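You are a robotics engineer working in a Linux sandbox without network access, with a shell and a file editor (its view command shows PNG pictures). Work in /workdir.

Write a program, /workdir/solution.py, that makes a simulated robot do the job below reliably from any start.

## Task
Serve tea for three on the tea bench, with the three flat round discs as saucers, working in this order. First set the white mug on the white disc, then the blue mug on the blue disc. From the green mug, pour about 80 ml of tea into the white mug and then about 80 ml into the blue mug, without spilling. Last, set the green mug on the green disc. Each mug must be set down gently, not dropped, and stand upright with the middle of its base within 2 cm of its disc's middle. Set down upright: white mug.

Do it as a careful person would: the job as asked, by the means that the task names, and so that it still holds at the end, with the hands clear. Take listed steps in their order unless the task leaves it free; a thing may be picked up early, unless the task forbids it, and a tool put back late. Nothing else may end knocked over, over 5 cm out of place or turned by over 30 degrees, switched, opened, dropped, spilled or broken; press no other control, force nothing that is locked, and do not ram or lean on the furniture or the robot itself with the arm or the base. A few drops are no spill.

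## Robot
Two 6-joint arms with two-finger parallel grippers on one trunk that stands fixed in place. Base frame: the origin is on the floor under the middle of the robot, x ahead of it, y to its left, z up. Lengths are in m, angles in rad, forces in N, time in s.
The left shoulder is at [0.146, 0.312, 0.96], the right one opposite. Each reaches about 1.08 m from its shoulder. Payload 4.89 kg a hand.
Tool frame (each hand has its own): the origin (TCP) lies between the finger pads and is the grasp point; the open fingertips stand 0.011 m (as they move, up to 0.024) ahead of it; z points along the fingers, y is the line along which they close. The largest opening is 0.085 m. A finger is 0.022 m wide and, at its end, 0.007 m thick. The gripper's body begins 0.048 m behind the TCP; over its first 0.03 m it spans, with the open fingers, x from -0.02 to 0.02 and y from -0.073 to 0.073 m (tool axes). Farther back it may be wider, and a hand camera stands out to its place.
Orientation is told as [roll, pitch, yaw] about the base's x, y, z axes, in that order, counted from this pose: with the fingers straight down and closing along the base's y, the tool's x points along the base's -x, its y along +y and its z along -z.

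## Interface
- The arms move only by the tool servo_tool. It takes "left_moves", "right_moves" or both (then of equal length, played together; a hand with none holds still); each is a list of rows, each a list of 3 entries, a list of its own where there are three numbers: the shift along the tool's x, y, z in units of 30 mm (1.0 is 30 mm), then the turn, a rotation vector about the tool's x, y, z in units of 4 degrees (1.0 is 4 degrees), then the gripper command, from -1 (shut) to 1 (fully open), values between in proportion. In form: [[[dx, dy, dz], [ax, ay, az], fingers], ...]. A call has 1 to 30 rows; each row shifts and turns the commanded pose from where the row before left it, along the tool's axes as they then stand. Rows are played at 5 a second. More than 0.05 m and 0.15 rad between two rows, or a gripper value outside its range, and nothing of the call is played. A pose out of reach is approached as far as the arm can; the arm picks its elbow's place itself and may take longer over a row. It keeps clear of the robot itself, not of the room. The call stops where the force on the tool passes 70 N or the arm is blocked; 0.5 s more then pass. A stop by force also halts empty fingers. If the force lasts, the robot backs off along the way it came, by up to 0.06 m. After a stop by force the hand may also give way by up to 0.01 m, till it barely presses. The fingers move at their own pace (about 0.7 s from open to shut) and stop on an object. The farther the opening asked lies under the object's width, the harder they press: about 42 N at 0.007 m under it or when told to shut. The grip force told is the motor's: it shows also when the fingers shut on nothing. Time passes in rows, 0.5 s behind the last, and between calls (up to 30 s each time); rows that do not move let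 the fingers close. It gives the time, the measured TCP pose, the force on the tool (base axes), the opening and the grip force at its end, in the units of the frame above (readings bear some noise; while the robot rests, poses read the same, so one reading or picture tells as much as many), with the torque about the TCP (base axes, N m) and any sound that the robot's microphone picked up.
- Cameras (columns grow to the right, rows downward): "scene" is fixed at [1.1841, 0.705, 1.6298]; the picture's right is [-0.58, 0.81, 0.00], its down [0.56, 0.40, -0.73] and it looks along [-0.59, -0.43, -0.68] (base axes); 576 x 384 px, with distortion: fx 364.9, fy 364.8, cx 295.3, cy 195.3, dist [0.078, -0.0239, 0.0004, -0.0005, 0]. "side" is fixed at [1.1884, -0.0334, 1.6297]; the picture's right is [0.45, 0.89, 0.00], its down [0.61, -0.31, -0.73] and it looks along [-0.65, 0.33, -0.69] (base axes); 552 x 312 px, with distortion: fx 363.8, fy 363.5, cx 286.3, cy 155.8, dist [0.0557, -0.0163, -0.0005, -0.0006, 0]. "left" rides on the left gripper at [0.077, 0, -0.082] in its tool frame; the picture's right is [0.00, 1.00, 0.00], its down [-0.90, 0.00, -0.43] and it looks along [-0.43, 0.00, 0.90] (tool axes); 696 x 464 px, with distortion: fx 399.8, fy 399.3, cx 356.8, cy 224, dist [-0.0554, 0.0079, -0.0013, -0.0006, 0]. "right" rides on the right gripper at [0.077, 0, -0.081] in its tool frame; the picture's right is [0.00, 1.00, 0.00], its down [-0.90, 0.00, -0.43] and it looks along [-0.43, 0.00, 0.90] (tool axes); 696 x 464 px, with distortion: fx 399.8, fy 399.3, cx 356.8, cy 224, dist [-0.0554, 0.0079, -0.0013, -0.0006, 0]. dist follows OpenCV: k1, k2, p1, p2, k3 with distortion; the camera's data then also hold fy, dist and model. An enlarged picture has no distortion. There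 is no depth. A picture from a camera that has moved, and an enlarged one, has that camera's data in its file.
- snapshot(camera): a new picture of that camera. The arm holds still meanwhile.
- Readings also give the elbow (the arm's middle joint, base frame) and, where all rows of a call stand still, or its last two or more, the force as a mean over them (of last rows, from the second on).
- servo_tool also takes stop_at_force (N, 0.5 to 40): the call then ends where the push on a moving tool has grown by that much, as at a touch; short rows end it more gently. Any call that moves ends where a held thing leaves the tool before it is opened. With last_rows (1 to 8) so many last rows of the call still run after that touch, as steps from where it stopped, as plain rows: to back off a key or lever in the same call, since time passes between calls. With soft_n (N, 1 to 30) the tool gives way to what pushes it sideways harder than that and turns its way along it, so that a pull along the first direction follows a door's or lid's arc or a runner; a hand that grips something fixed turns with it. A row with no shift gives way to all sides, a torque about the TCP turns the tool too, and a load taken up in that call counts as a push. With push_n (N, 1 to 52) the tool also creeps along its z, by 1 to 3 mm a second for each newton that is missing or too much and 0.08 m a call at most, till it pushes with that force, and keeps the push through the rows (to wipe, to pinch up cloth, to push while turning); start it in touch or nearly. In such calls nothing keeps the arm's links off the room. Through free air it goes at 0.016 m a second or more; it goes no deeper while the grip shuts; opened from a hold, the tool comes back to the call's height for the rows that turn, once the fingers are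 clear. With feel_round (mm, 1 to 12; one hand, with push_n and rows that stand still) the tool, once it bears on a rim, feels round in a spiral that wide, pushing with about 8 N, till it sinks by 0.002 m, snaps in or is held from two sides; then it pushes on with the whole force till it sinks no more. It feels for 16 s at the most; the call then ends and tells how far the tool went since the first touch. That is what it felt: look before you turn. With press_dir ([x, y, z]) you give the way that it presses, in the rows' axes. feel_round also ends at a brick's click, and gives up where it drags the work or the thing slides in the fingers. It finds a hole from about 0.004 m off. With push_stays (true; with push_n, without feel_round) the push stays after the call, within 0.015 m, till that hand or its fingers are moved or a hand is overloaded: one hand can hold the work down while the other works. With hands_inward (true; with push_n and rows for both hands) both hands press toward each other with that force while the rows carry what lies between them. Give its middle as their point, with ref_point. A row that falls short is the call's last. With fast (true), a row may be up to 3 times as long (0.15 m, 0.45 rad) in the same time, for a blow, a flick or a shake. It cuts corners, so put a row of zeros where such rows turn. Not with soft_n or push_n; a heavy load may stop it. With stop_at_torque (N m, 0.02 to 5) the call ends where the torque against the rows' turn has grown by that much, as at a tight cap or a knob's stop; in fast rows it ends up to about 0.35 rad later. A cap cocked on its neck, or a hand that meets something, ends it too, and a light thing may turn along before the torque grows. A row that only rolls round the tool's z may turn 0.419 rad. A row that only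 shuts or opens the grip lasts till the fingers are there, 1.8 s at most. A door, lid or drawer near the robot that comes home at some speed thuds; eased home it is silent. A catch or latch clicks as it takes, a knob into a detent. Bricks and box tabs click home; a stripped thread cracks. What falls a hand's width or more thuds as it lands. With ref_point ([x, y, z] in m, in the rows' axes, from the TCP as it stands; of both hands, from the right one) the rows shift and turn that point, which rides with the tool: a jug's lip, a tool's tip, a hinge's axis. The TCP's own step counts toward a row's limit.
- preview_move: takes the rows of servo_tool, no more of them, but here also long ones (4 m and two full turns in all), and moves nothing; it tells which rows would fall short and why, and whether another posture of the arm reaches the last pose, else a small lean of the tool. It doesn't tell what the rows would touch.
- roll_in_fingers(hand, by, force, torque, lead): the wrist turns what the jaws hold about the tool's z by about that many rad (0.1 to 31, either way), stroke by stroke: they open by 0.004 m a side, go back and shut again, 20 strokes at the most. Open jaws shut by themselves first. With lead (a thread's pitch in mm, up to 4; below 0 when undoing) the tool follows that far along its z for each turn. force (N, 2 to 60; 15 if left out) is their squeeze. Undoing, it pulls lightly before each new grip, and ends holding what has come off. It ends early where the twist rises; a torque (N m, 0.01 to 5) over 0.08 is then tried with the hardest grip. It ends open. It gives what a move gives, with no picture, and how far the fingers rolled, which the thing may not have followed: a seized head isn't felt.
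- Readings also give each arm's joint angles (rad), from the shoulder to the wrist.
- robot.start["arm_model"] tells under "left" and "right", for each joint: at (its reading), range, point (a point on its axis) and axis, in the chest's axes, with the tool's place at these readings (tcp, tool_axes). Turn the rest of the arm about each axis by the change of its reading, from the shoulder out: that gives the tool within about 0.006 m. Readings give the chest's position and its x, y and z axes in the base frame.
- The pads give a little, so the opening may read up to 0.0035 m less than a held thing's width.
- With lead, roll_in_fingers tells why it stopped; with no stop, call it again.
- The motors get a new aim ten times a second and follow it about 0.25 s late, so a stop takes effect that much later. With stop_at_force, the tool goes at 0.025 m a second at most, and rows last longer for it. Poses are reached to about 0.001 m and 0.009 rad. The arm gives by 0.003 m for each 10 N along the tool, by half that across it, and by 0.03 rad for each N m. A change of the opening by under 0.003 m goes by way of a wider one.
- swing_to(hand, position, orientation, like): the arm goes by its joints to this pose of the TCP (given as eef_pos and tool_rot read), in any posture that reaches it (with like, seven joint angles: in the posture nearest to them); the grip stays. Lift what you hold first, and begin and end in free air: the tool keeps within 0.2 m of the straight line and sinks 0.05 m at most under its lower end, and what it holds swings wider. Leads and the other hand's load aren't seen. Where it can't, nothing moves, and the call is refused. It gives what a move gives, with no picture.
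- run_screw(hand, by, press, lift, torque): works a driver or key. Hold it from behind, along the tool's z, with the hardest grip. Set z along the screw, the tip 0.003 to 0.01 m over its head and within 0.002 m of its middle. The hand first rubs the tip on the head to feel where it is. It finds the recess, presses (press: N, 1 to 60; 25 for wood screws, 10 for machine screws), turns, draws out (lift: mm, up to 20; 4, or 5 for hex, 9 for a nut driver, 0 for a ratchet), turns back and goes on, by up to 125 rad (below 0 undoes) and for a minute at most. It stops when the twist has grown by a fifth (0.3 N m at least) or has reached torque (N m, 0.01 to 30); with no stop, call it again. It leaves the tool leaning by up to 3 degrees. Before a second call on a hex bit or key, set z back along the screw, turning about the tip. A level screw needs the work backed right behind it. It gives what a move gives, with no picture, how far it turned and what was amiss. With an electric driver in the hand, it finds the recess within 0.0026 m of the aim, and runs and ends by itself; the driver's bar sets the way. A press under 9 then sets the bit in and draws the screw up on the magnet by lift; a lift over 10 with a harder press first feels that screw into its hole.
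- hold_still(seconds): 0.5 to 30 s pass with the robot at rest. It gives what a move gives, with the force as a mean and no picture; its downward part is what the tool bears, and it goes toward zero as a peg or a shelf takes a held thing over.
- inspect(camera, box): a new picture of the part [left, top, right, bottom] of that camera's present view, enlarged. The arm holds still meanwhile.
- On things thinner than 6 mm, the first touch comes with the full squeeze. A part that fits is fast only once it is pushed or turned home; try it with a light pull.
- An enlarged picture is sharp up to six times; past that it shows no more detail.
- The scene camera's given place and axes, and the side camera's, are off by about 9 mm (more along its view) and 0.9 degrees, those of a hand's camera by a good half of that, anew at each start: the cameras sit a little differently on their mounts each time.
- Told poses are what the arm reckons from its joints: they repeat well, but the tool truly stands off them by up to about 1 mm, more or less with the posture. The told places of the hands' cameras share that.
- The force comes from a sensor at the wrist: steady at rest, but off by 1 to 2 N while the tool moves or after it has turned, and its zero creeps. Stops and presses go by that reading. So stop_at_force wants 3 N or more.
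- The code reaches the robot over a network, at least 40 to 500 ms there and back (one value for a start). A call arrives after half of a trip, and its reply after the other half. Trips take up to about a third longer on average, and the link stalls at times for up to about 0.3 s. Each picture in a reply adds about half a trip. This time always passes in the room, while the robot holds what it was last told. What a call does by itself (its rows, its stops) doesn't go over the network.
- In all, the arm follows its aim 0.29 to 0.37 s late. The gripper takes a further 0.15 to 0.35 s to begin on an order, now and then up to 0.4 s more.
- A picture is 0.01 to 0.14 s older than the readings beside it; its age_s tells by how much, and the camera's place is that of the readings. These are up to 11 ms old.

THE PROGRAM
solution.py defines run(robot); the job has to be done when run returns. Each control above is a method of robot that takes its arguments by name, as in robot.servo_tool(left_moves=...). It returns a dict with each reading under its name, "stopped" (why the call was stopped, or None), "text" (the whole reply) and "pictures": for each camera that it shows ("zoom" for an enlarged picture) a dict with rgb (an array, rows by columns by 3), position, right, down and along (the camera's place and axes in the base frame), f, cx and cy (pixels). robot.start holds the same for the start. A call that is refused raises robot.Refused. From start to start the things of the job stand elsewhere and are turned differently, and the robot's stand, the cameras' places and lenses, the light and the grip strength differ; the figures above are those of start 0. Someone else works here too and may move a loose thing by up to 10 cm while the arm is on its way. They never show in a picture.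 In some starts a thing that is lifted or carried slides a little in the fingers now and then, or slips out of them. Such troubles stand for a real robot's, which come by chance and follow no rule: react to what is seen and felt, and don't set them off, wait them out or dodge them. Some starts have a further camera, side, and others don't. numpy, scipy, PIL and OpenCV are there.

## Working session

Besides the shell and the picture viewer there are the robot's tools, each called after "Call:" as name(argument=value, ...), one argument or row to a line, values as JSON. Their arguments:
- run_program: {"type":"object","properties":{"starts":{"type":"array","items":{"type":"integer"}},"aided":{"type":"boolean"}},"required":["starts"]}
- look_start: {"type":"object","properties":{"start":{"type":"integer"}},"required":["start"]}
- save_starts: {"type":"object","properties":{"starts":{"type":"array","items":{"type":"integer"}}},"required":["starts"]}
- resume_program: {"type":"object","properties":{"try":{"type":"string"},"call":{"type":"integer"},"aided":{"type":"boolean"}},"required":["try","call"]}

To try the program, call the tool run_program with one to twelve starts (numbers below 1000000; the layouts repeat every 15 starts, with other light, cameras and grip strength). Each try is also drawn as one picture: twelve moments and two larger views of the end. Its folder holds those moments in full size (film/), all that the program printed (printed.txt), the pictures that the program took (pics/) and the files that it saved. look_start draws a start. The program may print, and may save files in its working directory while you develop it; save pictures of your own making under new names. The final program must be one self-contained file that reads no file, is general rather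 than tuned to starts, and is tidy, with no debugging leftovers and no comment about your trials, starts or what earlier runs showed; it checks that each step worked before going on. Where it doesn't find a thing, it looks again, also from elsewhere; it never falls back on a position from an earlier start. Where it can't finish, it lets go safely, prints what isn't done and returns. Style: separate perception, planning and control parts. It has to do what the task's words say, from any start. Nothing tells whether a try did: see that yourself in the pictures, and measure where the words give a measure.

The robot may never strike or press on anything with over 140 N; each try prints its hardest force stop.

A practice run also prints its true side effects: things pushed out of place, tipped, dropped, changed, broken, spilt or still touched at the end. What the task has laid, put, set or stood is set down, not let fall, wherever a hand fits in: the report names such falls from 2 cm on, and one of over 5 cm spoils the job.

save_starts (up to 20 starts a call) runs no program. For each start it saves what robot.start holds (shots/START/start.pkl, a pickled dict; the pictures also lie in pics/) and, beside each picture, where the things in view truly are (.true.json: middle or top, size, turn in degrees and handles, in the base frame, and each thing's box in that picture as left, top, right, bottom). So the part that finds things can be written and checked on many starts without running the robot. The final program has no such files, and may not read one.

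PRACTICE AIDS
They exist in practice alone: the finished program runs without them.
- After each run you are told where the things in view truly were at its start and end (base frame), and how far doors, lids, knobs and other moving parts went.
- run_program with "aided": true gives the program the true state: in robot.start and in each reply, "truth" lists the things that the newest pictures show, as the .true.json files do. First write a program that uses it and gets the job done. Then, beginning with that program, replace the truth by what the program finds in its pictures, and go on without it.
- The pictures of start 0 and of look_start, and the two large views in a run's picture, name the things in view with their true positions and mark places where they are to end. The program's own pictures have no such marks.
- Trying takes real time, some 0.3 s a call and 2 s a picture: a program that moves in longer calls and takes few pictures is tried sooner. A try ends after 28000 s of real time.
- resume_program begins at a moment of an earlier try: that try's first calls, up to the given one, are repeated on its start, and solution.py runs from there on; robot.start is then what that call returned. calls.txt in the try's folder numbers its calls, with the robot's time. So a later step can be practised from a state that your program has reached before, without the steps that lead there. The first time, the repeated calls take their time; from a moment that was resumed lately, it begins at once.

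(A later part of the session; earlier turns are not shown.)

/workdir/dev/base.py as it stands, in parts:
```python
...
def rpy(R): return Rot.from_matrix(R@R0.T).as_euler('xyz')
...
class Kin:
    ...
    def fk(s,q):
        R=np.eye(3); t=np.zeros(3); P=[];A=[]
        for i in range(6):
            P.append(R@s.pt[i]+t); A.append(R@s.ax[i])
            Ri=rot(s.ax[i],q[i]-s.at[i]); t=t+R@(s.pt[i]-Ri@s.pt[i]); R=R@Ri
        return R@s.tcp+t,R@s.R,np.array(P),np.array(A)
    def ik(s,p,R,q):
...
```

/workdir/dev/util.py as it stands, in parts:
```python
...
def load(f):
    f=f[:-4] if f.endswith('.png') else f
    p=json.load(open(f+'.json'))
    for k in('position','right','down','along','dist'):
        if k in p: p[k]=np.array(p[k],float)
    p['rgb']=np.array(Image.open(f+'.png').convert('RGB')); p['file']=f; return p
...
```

View /workdir/dev/m.png

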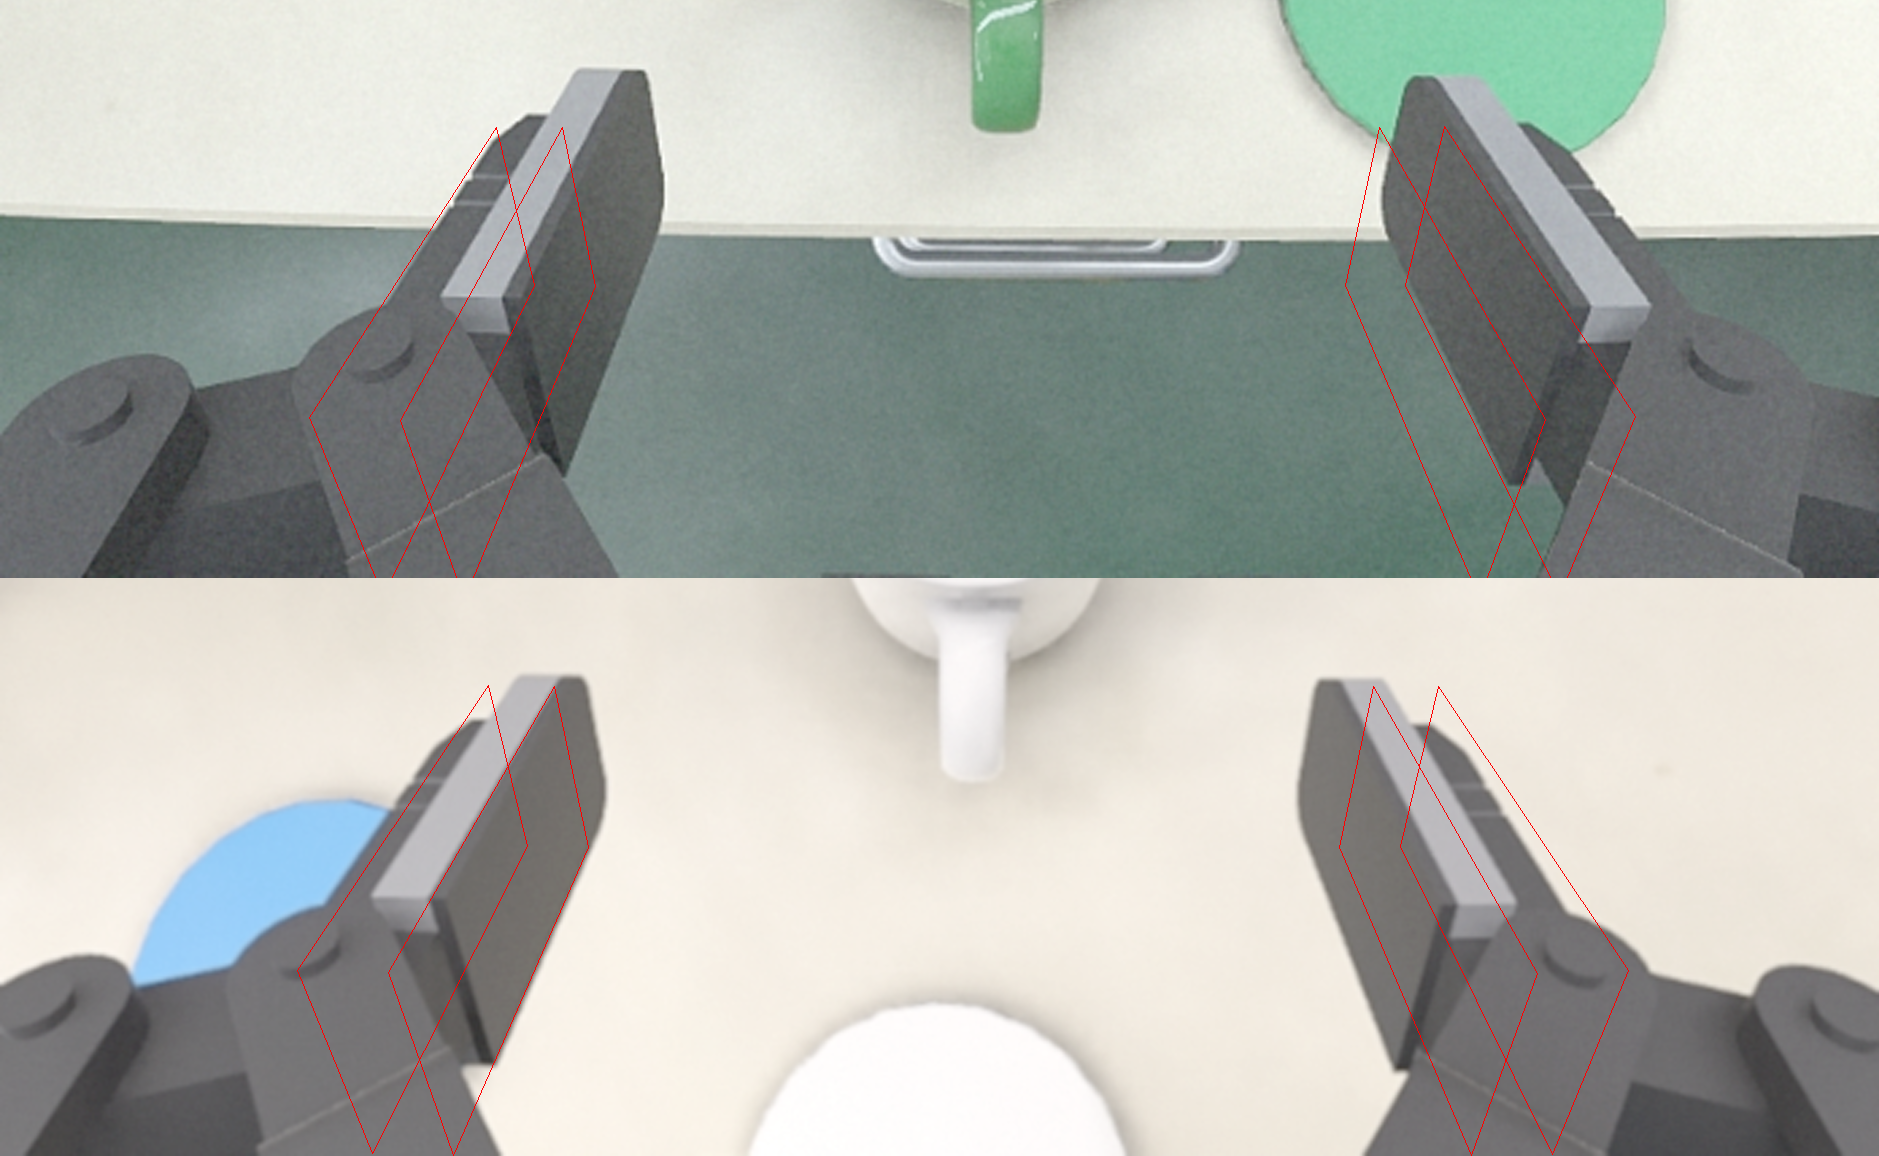

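```bash
cd /workdir; mkdir -p src; cat > src/a_common.py <<'E'
"""Serve tea for three: set two mugs on their discs, pour into both, set the third down.

Parts: geometry, perception (model fits to the hand cameras' pictures), planning
(grips, routes and the pour), control (the arms) and the job that ties them together.
Poses are 4 x 4 matrices in the base frame; lengths are in m, angles in rad.
"""
from dataclasses import dataclass
from itertools import product

import cv2
import numpy as np
from scipy import ndimage
from scipy.optimize import brentq
from scipy.spatial.transform import Rotation, Slerp

# ---------------------------------------------------------------------------
# Geometry
# ---------------------------------------------------------------------------

DEG = np.pi / 180
X, Y, Z = np.eye(3)
FINGERS_DOWN = np.diag([-1.0, 1.0, -1.0])
HANDS = ("left", "right")
COLOURS = ("white", "blue", "green")


@dataclass(frozen=True)
class Shape:
    """A kind of mug. Its frame: origin in the middle of the base, z up, handle toward -x."""
    height: float
    rim: float        # radius of the middle line of the rounded rim
    bead: float       # half the thickness of the rim
    wall: float       # outer radius
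    bore: float       # inner radius
    floor: float      # height of the inner bottom
    handle: tuple     # (radius, height) along the handle's outer face, from the top down
    bow: tuple        # (radius, height) of the middle of the handle's upper bend


CHINA = Shape(0.095, 0.0368, 0.0022, 0.039, 0.0345, 0.006,
              ((0.046, 0.081), (0.053, 0.083), (0.061, 0.080), (0.069, 0.073),
               (0.075, 0.063), (0.077, 0.053)), (0.054, 0.060))
ENAMEL = Shape(0.080, 0.0412, 0.0018, 0.040, 0.0375, 0.003,
               ((0.046, 0.069), (0.053, 0.071), (0.061, 0.070), (0.068, 0.066),
                (0.073, 0.059), (0.075, 0.051)), (0.055, 0.051))
SHAPES = {"white": CHINA, "blue": ENAMEL, "green": ENAMEL}
HANDLE_WIDTH = 0.014
DISC_RADIUS = 0.0495
DISC_HEIGHT = 0.006


def shift(offset):
    pose = np.eye(4)
    pose[:3, 3] = offset
    return pose


def turn(axis, angle):
    pose = np.eye(4)
    pose[:3, :3] = cv2.Rodrigues(np.asarray(axis, float) * angle)[0]
    return pose


def moved(pose, points):
    return np.asarray(points) @ pose[:3, :3].T + pose[:3, 3]


def unit(vectors):
    return vectors / np.maximum(np.linalg.norm(vectors, axis=-1, keepdims=True), 1e-12)


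def wrapped(angle):
    return (angle + np.pi) % (2 * np.pi) - np.pi


def standing(place, heading):
    return shift(place) @ turn(Z, heading)


def heading_of(pose):
    return np.arctan2(-pose[0, 1], pose[1, 1])


def tilt_of(pose):
    return np.arccos(np.clip(pose[2, 2], -1, 1))


def apart(a, b):
    """Distance and angle between two poses."""
    cosine = (np.trace(a[:3, :3].T @ b[:3, :3]) - 1) / 2
    return np.linalg.norm(a[:3, 3] - b[:3, 3]), np.arccos(np.clip(cosine, -1, 1))


def between(poses, marks, wanted):
    """Poses at the wanted marks along a path whose poses lie at the given marks."""
    poses = np.asarray(poses)
    wanted = np.clip(wanted, marks[0], marks[-1])
    result = np.tile(np.eye(4), (len(wanted), 1, 1))
    result[:, :3, :3] = Slerp(marks, Rotation.from_matrix(poses[:, :3, :3]))(wanted).as_matrix()
    for axis in range(3):
        result[:, axis, 3] = np.interp(wanted, marks, poses[:, axis, 3])
    return result


def spokes(count):
    angles = np.arange(count) * 2 * np.pi / count
    return np.stack([np.cos(angles), np.sin(angles), 0 * angles], axis=1)


def leaning(lean):
    """Tool with its camera on top and its fingers raised from straight down toward +x."""
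    return turn(Y, -lean) @ turn(X, np.pi)
E
cat > src/c_plan.py <<'E'


# ---------------------------------------------------------------------------
# Planning
# ---------------------------------------------------------------------------

CARRY_LIFT = 0.025      # a carried mug's base over the bench
STAND_OFF = 0.05        # the open hand waits this far back from a handle
ROOM_WANTED = 0.025     # passing closer than this to anything costs extra
ROOM_NEEDED = 0.003

# The hand as balls (x, y, z, radius) in the tool frame: fingers, knuckles, body, wrist, camera.
HAND_BALLS = np.array(
    [(0, side * y, z, r) for side in (-1, 1)
     for y, z, r in ((0.026, 0.008, 0.014), (0.030, -0.012, 0.016), (0.042, -0.034, 0.018),
                     (0.045, -0.060, 0.021), (0.018, -0.045, 0.021))]
    + [(0, 0, z, 0.039) for z in (-0.095, -0.125, -0.16, -0.2, -0.245)]
    + [(0.082, 0, -0.092, 0.03)])


class ArmModel:
    """Closed-form posture of a six-joint arm with an offset wrist, elbow up."""

    def __init__(self, start, hand):
        model = start["arm_model"][hand]
        points = np.array(model["point"]) + start["chest position"]
        self.base, shoulder, _, elbow, wrist, knuckle, flange = points
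        across = unit(np.array(model["axis"][1]))
        self.upper = np.linalg.norm(np.cross(elbow - shoulder, across))
        self.fore = np.linalg.norm(np.cross(wrist - elbow, across))
        self.offset = (knuckle - self.base) @ across
        self.link = np.linalg.norm(flange - knuckle)
        self.tool = np.linalg.norm(np.array(model["tcp"]) + start["chest position"] - flange)
        self.twist_limit = min(np.abs(model["range"][6])) - 0.03

    def bearing(self, points):
        """Heading of the arm's plane when its last links stand over these points."""
        way = np.asarray(points)[..., :2] - self.base[:2]
        sine = self.offset / np.maximum(np.linalg.norm(way, axis=-1), abs(self.offset))
        return np.arctan2(way[..., 1], way[..., 0]) - np.arcsin(sine)

    def posture(self, tools):
        """For tool poses: reach to spare (below 0: out of range), last joint's angle, wrist balls."""
        tools = np.asarray(tools).reshape(-1, 4, 4)
        along = tools[:, :3, 2]
        flange = tools[:, :3, 3] - self.tool * along
        bearing = self.bearing(flange)
        across = np.stack([-np.sin(bearing), np.cos(bearing), 0 * bearing], axis=1)
        link = np.cross(along, across)
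        bend = np.linalg.norm(link, axis=1)
        knuckle = flange - self.link * unit(link)
        wrist = knuckle - self.offset * across
        span = np.linalg.norm(wrist - self.base, axis=1)
        twist = np.arctan2(np.sum(link * tools[:, :3, 1], axis=1),
                           -np.sum(link * tools[:, :3, 0], axis=1))
        spare = np.minimum(self.upper + self.fore - 0.006 - span, span - 0.17)
        spare[(np.abs(twist) > self.twist_limit) | (bend < 0.4)] = -1.0
        centres = np.stack([knuckle, (knuckle + wrist) / 2, wrist], axis=1)
        return spare, twist, np.concatenate([centres, np.full((len(tools), 3, 1), 0.05)], axis=2)

    def twisted(self, tool, twist):
        """The tool pose rolled about its own axis so that the last joint stands at twist."""
        return tool @ turn(Z, twist - self.posture(tool)[1][0])

    def strain(self, tools, posts):
        """Cost of passing through these tool poses; infinite if out of range or in collision."""
        tools = np.asarray(tools)
        spare, twist, wrist = self.posture(tools)
        if spare.min() < 0 or np.ptp(twist) > np.pi:
            return np.inf
        balls = np.concatenate([placed_balls(tools, HAND_BALLS), wrist], axis=1)
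        return crowding(room_around(balls, posts)) + 40 * max(0.0, 0.04 - spare.min())


def placed_balls(poses, balls):
    centres = np.einsum("nij,bj->nbi", poses[:, :3, :3], balls[:, :3]) + poses[:, None, :3, 3]
    return np.concatenate([centres, np.broadcast_to(balls[:, 3:], (len(poses), len(balls), 1))], 2)


def mug_posts(shape, pose):
    """A standing mug as upright posts (x, y, top, radius): its body and its handle."""
    posts = [(0, 0, shape.height, shape.rim + shape.bead)]
    posts += [(0.004 - radius, 0, height, 0.008) for radius, height in shape.handle[1::2]]
    return placed_balls(pose[None], np.array(posts))[0]


def room_around(balls, posts):
    """Least distance between balls (x, y, z, radius) and posts (x, y, top, radius)."""
    if not len(posts):
        return np.inf
    balls = balls.reshape(-1, 1, 4)
    aside = np.maximum(np.linalg.norm(balls[..., :2] - posts[:, :2], axis=2) - posts[:, 3], 0)
    above = np.maximum(balls[..., 2] - posts[:, 2], 0)
    return (np.hypot(aside, above) - balls[..., 3]).min()


def room_around_mug(shape, poses, posts):
    """Least distance between an upright mug at these poses and the posts."""
    if not len(posts):
        return np.inf
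    parts = placed_balls(poses, np.array([(0, 0, 0, shape.rim + shape.bead), (-0.06, 0, 0.015, 0.016)]))
    parts = parts.reshape(-1, 1, 4)
    aside = np.linalg.norm(parts[..., :2] - posts[:, :2], axis=2) - posts[:, 3] - parts[..., 3]
    return np.maximum(aside, parts[..., 2] - posts[:, 2]).min()


def crowding(room):
    return np.inf if room < ROOM_NEEDED else 4 * max(0.0, 1 - room / ROOM_WANTED) ** 2


def pinch(shape, lean):
    """Tool pose in the mug's frame with the pads across the handle's upper bend.

    There the handle bears on the whole width of the pads, which keeps a full mug level.
    """
    radius, height = shape.bow
    return shift([-radius, 0, height]) @ leaning(lean) @ shift([0.003, 0, -0.025])


def backed_off(tool, distance=STAND_OFF):
    return tool @ shift([0, 0, -distance])


def way_in(tool):
    return [backed_off(tool, distance) for distance in (STAND_OFF, STAND_OFF / 2, 0)]


def plan_heading(model, place, mug, tools_at, posts):
    """Best (cost, heading) for a held mug at a place, without the wrist passing its end stop."""
    side = np.sign(wrapped(heading_of(mug) - model.bearing(mug[:3, 3])))
    headings = model.bearing(place) + side * np.arange(12, 80, 6) * DEG
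    return min((model.strain(tools_at(standing(place, heading)), posts) + abs(heading), heading)
               for heading in headings)


def plan_set_down(model, mug, grip, place, posts):
    return plan_heading(model, place, mug, lambda goal: way_in(goal @ grip), posts)


def plan_pour(model, mug, grip, mouth, posts):
    def tools_at(site):
        poses = [pouring(site, tilt * DEG) for tilt in (0, 25, 45, 66)] + [beside(site, 1), beside(site, -1)]
        return [pose @ grip for pose in poses[:4]]
    return plan_heading(model, mouth, mug, tools_at, posts)


def plan_grip(models, shape, mug, place, mouths, posts):
    """Choose (hand, lean, swing) to take a mug to a place, pouring into the mouths on the way.

    Swing turns the hand about the mug's axis; the closing fingers turn the mug along.
    """
    options = []
    for (hand, model), lean, swing in product(models.items(), (50, 42, 34, 26, 58),
                                              (0, -3, 3, -6, 6, -9, 9, -13, 13)):
        held = mug @ turn(Z, swing * DEG)
        grip = pinch(shape, lean * DEG)
        cost = abs(lean - 50) / 16 + abs(swing) / 8
        cost += model.strain(way_in(held @ grip) + [shift(CARRY_LIFT * Z) @ held @ grip], posts)
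        options.append((cost, hand, lean * DEG, swing * DEG))
    best, choice = np.inf, None
    for cost, hand, lean, swing in sorted(options):
        if cost >= best:
            break
        held, grip = mug @ turn(Z, swing), pinch(shape, lean)
        cost += plan_set_down(models[hand], held, grip, place, posts)[0] / 2
        cost += sum(plan_pour(models[hand], held, grip, mouth, posts)[0] for mouth in mouths) / 2
        if cost < best:
            best, choice = cost, (hand, lean, swing)
    return choice


def plan_carry(model, shape, grip, start, goal, posts):
    """Upright mug poses from start to goal: round the posts if there is room, else over them."""
    a, b = start[:3, 3], goal[:3, 3]
    sides = [wrapped(heading_of(pose) - model.bearing(pose[:3, 3])) for pose in (start, goal)]
    lanes = min(a[0], b[0]) - np.arange(0, 0.21, 0.04)
    detours = [[]] + [[(x, a[1]), (x, b[1])] for x in lanes]
    detours += [[(a[:2] + b[:2]) / 2 + step] for step in product(np.arange(-0.2, 0.21, 0.05), repeat=2)]
    tightest = min(room_around_mug(shape, pose[None], posts) for pose in (start, goal))
    bonus = max(0.0, 2 * ROOM_NEEDED - tightest)
    low = min(a[2], b[2])
    best, route = np.inf, None
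    for level, detour in product(sorted({low, max(a[2], b[2]), low + 0.1}), detours):
        corners = np.array([a] + [(*xy, level) for xy in (a[:2], *detour, b[:2])] + [b])
        marks = np.r_[0, np.cumsum(np.linalg.norm(np.diff(corners, axis=0), axis=1) + 1e-6)]
        cost = 3 * marks[-1] + 10 * (level - low)
        if cost >= best:
            continue
        steps = np.linspace(0, marks[-1], int(marks[-1] / 0.012) + 2)
        places = np.stack([np.interp(steps, marks, corners[:, k]) for k in range(3)], axis=1)
        headings = model.bearing(places) + np.interp(steps, marks[[1, -2]], sides)
        poses = np.array([standing(*pair) for pair in zip(places, headings)])
        cost += crowding(room_around_mug(shape, poses, posts) + bonus)
        if cost < best:
            cost += model.strain(poses @ grip, posts)
        if cost < best:
            best, route = cost, poses
    return route


def pouring(site, tilt):
    """Pose of the tea mug tilted over a mouth (site: the mouth's middle, x along the pour).

    The whole mug stays above the mouth's plane. The lip stands a little past the middle,
    as a thin stream creeps back along the wall before it falls.
    """
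    lip = np.array([ENAMEL.rim + ENAMEL.bead, 0, ENAMEL.height])
    over = 0.006 + ENAMEL.height * np.cos(tilt)
    return site @ shift([0.008, 0, over]) @ turn(Y, tilt) @ shift(-lip)


def beside(site, side):
    """Pose of a held mug from which its hand's camera sees down past it to the site."""
    return site @ shift([0, side * 0.115, 0.02])
E
cat > src/d_control.py <<'E'


# ---------------------------------------------------------------------------
# Control
# ---------------------------------------------------------------------------

ROW_SECONDS = 0.2
MAX_ROWS = 30
WIDEST = 0.085
BRISK = (0.22, 0.68)     # top speeds in m/s and rad/s
STEADY = (0.12, 0.4)
GENTLE = (0.04, 0.15)


class Trouble(Exception):
    """A step did not work."""


class Arm:
    def __init__(self, robot, hand):
        self.robot, self.hand = robot, hand
        self.model = ArmModel(robot.start, hand)
        self.reply = robot.start
        self.aim = self.pose
        self.fingers = 1.0

    @property
    def pose(self):
        pose = shift(self.reply[self.hand + "_eef_pos"])
        pose[:3, :3] = Rotation.from_euler("xyz", self.reply[self.hand + "_tool_rot"]).as_matrix() @ FINGERS_DOWN
        return pose

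    @property
    def gap(self):
        return self.reply[self.hand + "_finger_gap"]

    @property
    def holding(self):
        return self.fingers < -0.9 and self.gap > 0.003

    def play(self, poses, **options):
        """One row to each pose; returns why the call was stopped, or None."""
        rows = []
        for pose in poses:
            step = np.linalg.inv(self.aim) @ pose
            spin = Rotation.from_matrix(step[:3, :3]).as_rotvec() / (4 * DEG)
            rows.append([np.round(step[:3, 3] / 0.03, 6).tolist(), np.round(spin, 6).tolist(), self.fingers])
            self.aim = pose
        try:
            self.reply = self.robot.servo_tool(**{self.hand + "_moves": rows}, **options)
        except self.robot.Refused as refusal:
            self.aim = self.pose
            return str(refusal)
        distance, angle = apart(self.aim, self.pose)
        short = distance > 0.006 or angle > 2.5 * DEG
        if short or self.reply["stopped"]:
            self.aim = self.pose
        return self.reply["stopped"] or ("it fell short" if short else None)

    def follow(self, poses, speed=BRISK):
        """Move through the poses, easing in and out."""
        path = [self.aim] + list(poses)
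        seconds = [max(np.divide(apart(a, b), speed)) + 1e-6 for a, b in zip(path, path[1:])]
        marks = np.r_[0, np.cumsum(seconds)]
        calls = int(marks[-1] / ROW_SECONDS / (MAX_ROWS - 3)) + 1
        rows = int(np.ceil(marks[-1] / ROW_SECONDS / calls)) + 2
        pace = np.minimum(3, np.minimum(np.arange(rows) + 1, rows - np.arange(rows)))
        for call in range(calls):
            stopped = self.play(between(path, marks, (call + np.cumsum(pace) / pace.sum()) * marks[-1] / calls))
            if stopped:
                raise Trouble(f"the {self.hand} arm stopped: {stopped}")

    def feel_to(self, pose, step, force):
        """Creep to a pose, ending at a touch; returns the distance that was left."""
        rows = min(MAX_ROWS, int(np.ceil(apart(self.aim, pose)[0] / step + 1e-6)))
        self.play(between([self.aim, pose], [0, 1], np.arange(1, rows + 1) / rows), stop_at_force=force)
        return apart(self.aim, pose)[0]

    def travel(self, goal, height):
        """Take the empty hand to a pose by way of a clear height, unwinding the wrist if need be."""
        first, last = (shift(max(0.0, height - pose[2, 3]) * Z) @ pose for pose in (self.aim, goal))
        twist, wanted = self.model.posture([first, last])[1]
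        if abs(wanted - twist) > 1.5:
            if apart(self.aim, first)[0] > 0.002:
                self.follow([first])
            rows = int(abs(wanted - twist) / 0.35) + 1
            stopped = self.play([first @ turn(Z, (wanted - twist) * (row + 1) / rows) for row in range(rows)])
            if stopped:
                raise Trouble(f"the {self.hand} wrist stopped: {stopped}")
            first, twist = self.aim, wanted
        shares = np.linspace(0, 1, 9)
        across = [self.model.twisted(pose, twist + share * (wanted - twist))
                  for pose, share in zip(between([first, last], [0, 1], shares), shares)]
        self.follow(across + [goal])

    def open_to(self, gap):
        self.fingers = 2 * gap / WIDEST - 1
        self.play([self.aim])

    def rest(self, seconds):
        self.reply = self.robot.hold_still(seconds=seconds)
E
cat > dev/e8.py <<'E'

import time, json
class Spy:
    def __init__(s,robot):
        s.r=robot; s.start=robot.start; s.Refused=robot.Refused; s.t0=time.time(); s.log=[]; s.clock=0
        T=robot.start['truth']; s.T=T; s.st={}
        mugs=[t for t in T if 'mug' in t['name']]; discs=[t for t in T if 'disc' in t['name']]
        for c,m,d in zip(COLOURS,mugs,discs): s.st[c+' mug']=m; s.st[c+' disc']=d
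        s.last=robot.start
    def upd(s,r):
        for t in r.get('truth',[]):
            ks=[k for k in s.st if s.st[k]['name']==t['name']]
            if ks:
                k=min(ks,key=lambda k:np.linalg.norm(np.subtract(s.st[k]['centre'],t['centre'])))
                if np.linalg.norm(np.subtract(s.st[k]['centre'],t['centre']))>0.0025 or abs(t['tilt']-s.st[k]['tilt'])>1: print('      truth',s.clock,k,t['centre'],t['yaw'],t['tilt'])
                s.st[k]=t
        return r
    def servo_tool(s,**k):
        r=s.r.servo_tool(**k); s.clock=r['clock']; s.last=r
        if r['stopped']: print('   STOPPED',r['clock'],r['stopped'])
        for l in r['text'].split('\n'):
            if 'sound' in l or 'heard' in l: print('   ',l)
        return s.upd(r)
    def hold_still(s,**k): return s.upd(s.r.hold_still(**k))
    def snap(s,h,tag):
        r=s.upd(s.r.snapshot(camera=h))
        s.log.append(dict(tag=tag,hand=h,truth=dict(s.st),pos=s.last[h+'_eef_pos'],rot=s.last[h+'_tool_rot'],gap=s.last[h+'_finger_gap']))
        json.dump(s.log,open('log.json','w'))
    def mug(s,c):
        t=s.st[c+' mug']; h=(t['yaw']-180)*DEG; o=0.019 if c=='white' else 0.016
        return standing([t['centre'][0]+o*np.cos(h),t['centre'][1]+o*np.sin(h),t['centre'][2]-SHAPES[c].height/2+(0.0005 if c=='white' else 0)],wrapped(h))
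    def disc(s,c): return np.array(s.st[c+' disc']['centre'])+0.003*Z
CAMT=shift([-0.077,0,0.082])
def run(robot):
    R=Spy(robot); arms={h:Arm(R,h) for h in HANDS}
    def err(a,tag):
        print(tag,R.clock,'aim err',((a.pose[:3,3]-a.aim[:3,3])*1000).round(1),round(apart(a.pose,a.aim)[1]/DEG,2),'gap',a.gap,a.reply[a.hand+'_finger_force'],'F',a.reply[a.hand+'_ft_force'])
    def survey(h,x,y,z,lean):
        a=arms[h]; hd=min(0,a.model.bearing([x,y])-15*DEG)
        a.travel(standing([x,y,z],hd)@leaning(lean*DEG)@CAMT,1.13); R.snap(h,'survey'); err(a,'survey')
    survey('left',0.55,0.56,1.33,50)
    survey('right',0.55,0.0,1.33,50)
    for c in ('white','blue'):
      for attempt in range(3):
        try:
            sh=SHAPES[c]
            posts=np.concatenate([mug_posts(SHAPES[o],R.mug(o)) for o in COLOURS if o!=c])
            t0=time.process_time()
            h,lean,swing=plan_grip({h:a.model for h,a in arms.items()},sh,R.mug(c),R.disc(c),[],posts)
            print(c,h,lean/DEG,swing/DEG,time.process_time()-t0)
            a=arms[h]; o=arms['left' if h=='right' else 'right']
            park=standing([0.5,0.6 if h=='right' else -0.5,1.2],0)
            if abs(o.aim[1,3])<0.45:
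                hd=o.model.bearing(park[:3,3])-20*DEG
                o.travel(park@turn(Z,hd)@leaning(50*DEG),1.13)
            grip=pinch(sh,lean)
            look=shift(0.08*Z)@backed_off(R.mug(c)@turn(Z,swing)@grip)
            m0=R.mug(c)
            a.fingers=1.0
            a.travel(look,1.13); R.snap(h,'look '+c); err(a,'look')
            if apart(m0,R.mug(c))[0]>0.01: raise Trouble('moved')
            a.fingers=0.1
            tool=R.mug(c)@turn(Z,swing)@grip
            a.follow([backed_off(tool)]); R.snap(h,'pre '+c)
            if apart(m0,R.mug(c))[0]>0.01: raise Trouble('moved')
            print('left',a.feel_to(tool,0.005,6)); err(a,'in')
            a.open_to(0); err(a,'closed')
            a.follow([shift(CARRY_LIFT*Z)@tool],GENTLE); R.snap(h,'held '+c); err(a,'lifted')
            start=a.aim@np.linalg.inv(grip)
            cost,hd=plan_set_down(a.model,start,grip,R.disc(c),posts)
            goal=standing(R.disc(c),hd)
            t0=time.process_time()
            route=plan_carry(a.model,sh,grip,start,shift((CARRY_LIFT-0.006)*Z)@goal,posts)
            print('route',len(route),route[:,2,3].max(),hd/DEG,time.process_time()-t0)
            a.follow(route@grip,STEADY); R.snap(h,'hover '+c); err(a,'hover')
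            print('left',a.feel_to(shift(-0.003*Z)@goal@grip,0.0025,4)); err(a,'down')
            a.open_to(0.047)
            a.follow([backed_off(a.aim)],STEADY); R.snap(h,'after '+c)
            break
        except Trouble as e:
            print('TROUBLE',e); R.snap(h,'trouble '+c); a.open_to(0.085); a.follow([shift(0.08*Z)@a.aim])
    print('wall',time.time()-R.t0)
E
cat src/a_common.py src/c_plan.py src/d_control.py dev/e8.py > solution.py
cat > dev/dry2.py <<'E'
import sys,pickle,numpy as np,json,glob,os; sys.path.insert(0,'/workdir'); sys.path.insert(0,'/workdir/dev')
from base import *
def truth(n):
    seen={}
    for f in sorted(glob.glob(f'/workdir/shots/{n}/pics/*.true.json'),key=lambda f:-len(json.load(open(f))['things'])):
        for o in json.load(open(f))['things']:
            o.pop('box',None); seen[json.dumps(o)]=o
    return list(seen.values())
class Fake:
    class Refused(Exception): pass
    def __init__(s,n):
        s.start=pickle.load(open(f'/workdir/shots/{n}/start.pkl','rb')); s.start['truth']=truth(n); s.cur={k:v for k,v in s.start.items()}
        s.k={h:Kin(s.start,h) for h in('left','right')}; s.q={h:s.k[h].at for h in s.k}; s.P={h:pose(s.start,h) for h in s.k}
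    def servo_tool(s,**kw):
        s.cur=dict(s.cur)
        for h in s.k:
            p,R=s.P[h]
            rows=kw.get(h+'_moves',[]); assert len(rows)<=30
            for dd,a,g in rows:
                roll=np.abs(dd).max()==0 and a[0]==0==a[1]
                assert np.linalg.norm(dd)*.03<=0.05 and np.radians(np.linalg.norm(a)*4)<=(0.419 if roll else 0.15),(dd,a)
                p=p+R@np.array(dd)*0.03; R=R@Rot.from_rotvec(np.radians(a)*4).as_matrix()
                q,ok=s.k[h].ik(p,R,s.q[h]); s.q[h]=q
                if not ok or (q<s.k[h].rng[:,0]).any() or (q>s.k[h].rng[:,1]).any(): print('  BAD',h,p.round(3),q.round(2),ok)
                s.cur['clock']=round(s.cur['clock']+0.2,1)
            s.P[h]=p,R
            s.cur[h+'_eef_pos']=p.tolist(); s.cur[h+'_tool_rot']=rpy(R).tolist(); s.cur[h+'_joint angles']=np.insert(s.q[h],2,0).round(2)
        s.cur['clock']+=0.7
        return s.cur
    def snapshot(s,**k): return s.start
    def inspect(s,**k): return s.start
    def hold_still(s,**k): return s.cur
if __name__=='__main__':
    import solution; os.chdir('/tmp')
    for n in sys.argv[1:]:
        print('== start',n); solution.run(Fake(int(n)))
E
python3 dev/dry2.py 0 1 2 3 4 5 6 7 8 9 10 11 12 13 14 | grep -v -E "aim err|^left" | cut -c1-120
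```

```text
== start 0
white right 50.0 0.0 0.019857072999999947
route 16 0.8250000000000001 -1.7064951504927894 0.004871507999999913
blue left 50.0 0.0 0.014346134999999927
route 22 0.8250000000000001 -10.060033067901898 0.0052168179999999564
wall 0.19233059883117676
== start 1
white right 50.0 0.0 0.01800140299999997
route 22 0.8250000000000001 -2.5969869357135744 0.004915428999999971
blue left 50.0 -6.0 0.014280174000000034
route 25 0.8250000000000001 -13.994779378990637 0.004915048999999949
wall 0.18190526962280273
== start 2
white left 50.0 0.0 0.018279313000000075
route 22 0.8250000000000001 -0.5967989401342475 0.0048383780000000876
blue left 50.0 -3.0 0.013275304999999848
  BAD left [ 0.561 -0.096  1.13 ] [0.8  0.35 1.58 2.63 2.14 3.08] True
  BAD left [ 0.567 -0.083  1.13 ] [0.77 0.33 1.61 2.65 2.13 3.07] True
  BAD left [ 0.578 -0.058  1.13 ] [0.73 0.3  1.65 2.69 2.1  3.07] True
  BAD left [ 0.595 -0.02   1.13 ] [0.65 0.26 1.71 2.74 2.04 3.06] True
  BAD left [0.612 0.018 1.13 ] [0.58 0.23 1.76 2.78 1.99 3.05] True
route 27 0.8250000000000001 -21.41684608295249 0.005018868000000065
wall 0.20162463188171387
== start 3
white right 50.0 0.0 0.013658004999999918
route 35 0.8250000000000001 1.5689197495580949 0.09677276299999993
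blue right 50.0 0.0 0.02065280200000008
route 19 0.8250000000000001 -2.839454945193995 0.004815838000000072
wall 0.2793090343475342
== start 4
white left 50.0 0.0 0.018524693000000036
route 19 0.8250000000000001 -1.3556348723063079 0.004853988000000031
blue left 50.0 0.0 0.01457892499999991
route 33 0.8250000000000001 -16.808165176516336 0.004866668000000018
wall 0.2081308364868164
== start 5
white left 50.0 0.0 0.01780152299999993
  BAD left [0.563 0.56  1.218] [-0.81 -0.35  2.05  2.38  0.98 -3.13] True
  BAD left [0.569 0.547 1.216] [-0.77 -0.34  2.05  2.42  1.01 -3.12] True
  BAD left [0.58  0.522 1.21 ] [-0.69 -0.33  2.06  2.48  1.06 -3.1 ] True
  BAD left [0.598 0.485 1.202] [-0.57 -0.29  2.07  2.57  1.15 -3.08] True
  BAD left [0.615 0.447 1.194] [-0.44 -0.24  2.06  2.64  1.24 -3.06] True
route 26 0.8250000000000001 1.3998023850860222 0.004760287999999946
blue left 50.0 -6.0 0.014301473999999814
  BAD left [ 0.542 -0.058  1.13 ] [0.78 0.26 1.7  2.65 2.16 3.1 ] True
  BAD left [ 0.551 -0.046  1.13 ] [0.75 0.25 1.71 2.67 2.14 3.09] True
  BAD left [ 0.569 -0.024  1.13 ] [0.7  0.24 1.74 2.71 2.09 3.09] True
  BAD left [0.597 0.01  1.13 ] [0.61 0.22 1.76 2.75 2.03 3.07] True
  BAD left [0.625 0.044 1.13 ] [0.52 0.21 1.78 2.79 1.96 3.06] True
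route 22 0.8250000000000001 -8.646697420395395 0.004739037999999862
wall 0.2057507038116455
== start 6
white right 50.0 0.0 0.013684224999999994
route 30 0.8250000000000001 -2.779167414669314 0.004782888000000041
blue right 50.0 0.0 0.01815290299999983
route 11 0.8250000000000001 2.4190155485331357 0.004387028000000015
wall 0.1601428985595703
== start 7
white right 50.0 0.0 0.01803695300000019
route 15 0.8250000000000001 1.3409621134612113 0.00458677800000018
blue left 50.0 0.0 0.013845005000000299
route 22 0.8250000000000001 -3.8038377086783774 0.004691758000000323
wall 0.1666707992553711
== start 8
white left 50.0 0.0 0.01838446299999985
  BAD left [0.563 0.56  1.218] [-0.81 -0.35  2.05  2.38  0.98 -3.13] True
  BAD left [0.568 0.547 1.216] [-0.77 -0.35  2.05  2.41  1.01 -3.12] True
  BAD left [0.579 0.522 1.21 ] [-0.69 -0.33  2.07  2.48  1.06 -3.1 ] True
  BAD left [0.594 0.485 1.202] [-0.57 -0.3   2.08  2.56  1.14 -3.08] True
  BAD left [0.609 0.447 1.193] [-0.45 -0.26  2.08  2.64  1.23 -3.06] True
route 17 0.8250000000000001 -1.6011524194180247 0.00508939900000005
blue left 50.0 0.0 0.017248343000000332
route 31 0.8250000000000001 -18.170847768313706 0.004904747999999959
wall 0.2139749526977539
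== start 9
white right 50.0 0.0 0.01682021300000036
route 28 0.8250000000000001 0.6235159946913327 0.004816207999999822
blue left 50.0 -9.0 0.016216473000000065
route 14 0.8250000000000001 -1.9574259462537043 0.004569587999999847
wall 0.1729564666748047
== start 10
white left 50.0 0.0 0.01914408199999995
route 26 0.8250000000000001 -0.44985928786928137 0.004795849000000185
blue left 50.0 9.0 0.015990523999999784
route 19 0.8250000000000001 -0.31206748188428635 0.004625678000000022
wall 0.1942610740661621
== start 11
white left 50.0 0.0 0.01890108200000018
route 25 0.8250000000000001 0.5945642884151406 0.004888967999999938
blue left 50.0 -9.0 0.016814992999999667
route 17 0.8250000000000001 -10.556698629221215 0.00463045899999992
wall 0.2127232551574707
== start 12
white left 50.0 0.0 0.018229402999999866
route 22 0.8250000000000001 -0.366967891950678 0.004739518000000054
blue left 50.0 6.0 0.015774743999999785
route 16 0.8250000000000001 13.242432054376673 0.004692378000000108
wall 0.1978776454925537
== start 13
white left 50.0 0.0 0.01823588300000001
route 18 0.8250000000000001 -0.06548976680378503 0.004665668999999983
blue left 50.0 9.0 0.016460114000000026
route 18 0.8250000000000001 8.13642881405726 0.004567737999999988
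wall 0.190948486328125
== start 14
white right 50.0 0.0 0.01807113299999985
route 23 0.8250000000000001 0.36285976011286347 0.004653118000000234
blue right 50.0 0.0 0.015630874000000183
route 13 0.8250000000000001 17.557692566047468 0.004528838000000146
wall 0.16178655624389648
```

```bash
cd /workdir; python3 - <<'E'
import sys; sys.path.insert(0,'dev')
import base, pickle, numpy as np
import solution as S
st=pickle.load(open('shots/5/start.pkl','rb'))
for h in ('left','right'):
    k=base.Kin(st,h); m=S.ArmModel(st,h); print(vars(m))
    for q in ([-0.81,-0.35,2.05,2.38,0.98,-3.0],[0.78,0.26,1.7,2.65,2.16,2.9],[0.1,0.5,1.7,3.2,1.5,1.0]):
        p,R,P,A=k.fk(np.array(q)); T=S.shift(p); T[:3,:3]=R
        print(q[5],m.posture(T)[1], m.posture(T)[2][0,2,:3]-P[3])
E
```

```text
{'base': array([0.06  , 0.4199, 0.96  ]), 'upper': np.float64(0.4250340095865632), 'fore': np.float64(0.3919241247537866), 'offset': np.float64(-0.13404465325569145), 'link': np.float64(0.1413857135639949), 'tool': np.float64(0.1420999999999999), 'twist_limit': np.float64(3.0243300000000004)}
-3.0 [2.87208423] [ 0.05746404  0.00952392 -0.09769918]
2.9 [-2.81683872] [ 0.0459982   0.02803094 -0.09517897]
1.0 [-1.0057378] [ 0.06277937 -0.00542143 -0.08872589]
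{'base': array([ 0.06  , -0.4201,  0.96  ]), 'upper': np.float64(0.42498420160144584), 'fore': np.float64(0.3920210445492393), 'offset': np.float64(0.133982861782856), 'link': np.float64(0.14140473825158767), 'tool': np.float64(0.14210007037295924), 'twist_limit': np.float64(3.0243300000000004)}
-3.0 [-2.87273315] [ 0.05746887 -0.00944032 -0.09768365]
2.9 [2.8169905] [ 0.04603417 -0.028004   -0.09517324]
1.0 [1.00570427] [ 0.06280943  0.00553967 -0.08874785]
```

```bash
cd /workdir; python3 - <<'E'
s=open('src/c_plan.py').read()
s=s.replace('''        self.base, shoulder, _, elbow, wrist, knuckle, flange = points
''','''        self.base, shoulder, _, elbow, wrist, knuckle, _ = points
''').replace('''        self.link = np.linalg.norm(flange - knuckle)
        self.tool = np.linalg.norm(np.array(model["tcp"]) + start["chest position"] - flange)
''','''        hand_span = np.array(model["tcp"]) + start["chest position"] - knuckle
        self.link = np.linalg.norm(np.cross(hand_span, model["axis"][6]))
        self.tool = abs(hand_span @ model["axis"][6])
''')
open('src/c_plan.py','w').write(s)
E
cat src/a_common.py src/c_plan.py src/d_control.py dev/e8.py > solution.py
python3 dev/dry2.py 0 1 2 3 4 5 6 7 8 9 10 11 12 13 14 | grep -v -E "aim err|^left|wall|route" | cut -c1-70 | tr '\n' ';'
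```

```text
== start 0;white right 50.0 0.0 0.02148482199999996;blue left 50.0 0.0 0.014998955000000036;== start 1;white left 50.0 0.0 0.02015446200000004;blue left 50.0 -3.0 0.01479686399999991;== start 2;white left 50.0 0.0 0.02076440200000007;blue left 50.0 -3.0 0.015024573999999902;== start 3;white right 50.0 0.0 0.016577582999999896;blue right 50.0 0.0 0.02058547200000005;== start 4;white left 50.0 0.0 0.020640830999999915;blue left 50.0 0.0 0.01563751400000002;== start 5;white left 50.0 0.0 0.020274592000000036;blue left 50.0 -6.0 0.015007144000000139;== start 6;white right 50.0 0.0 0.01558128499999989;blue right 50.0 0.0 0.020446632000000076;== start 7;white right 50.0 0.0 0.019557233000000007;blue left 50.0 0.0 0.016344403999999813;== start 8;white left 50.0 0.0 0.02164106099999996;blue left 50.0 0.0 0.014471454000000161;== start 9;white right 50.0 0.0 0.021137901999999986;blue left 50.0 -9.0 0.026906959000000175;== start 10;white left 50.0 0.0 0.023042522000000343;blue right 50.0 0.0 0.018815942000000252;== start 11;white left 50.0 0.0 0.019910901999999897;blue right 50.0 0.0 0.017383853000000116;== start 12;white left 50.0 0.0 0.020259481999999718;blue right 50.0 0.0 0.018828463000000184;== start 13;white left 50.0 0.0 0.01957525300000018;blue right 50.0 0.0 0.01538700500000001;== start 14;white right 50.0 0.0 0.01949284200000001;blue right 50.0 0.0 0.016735554000000263;
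```

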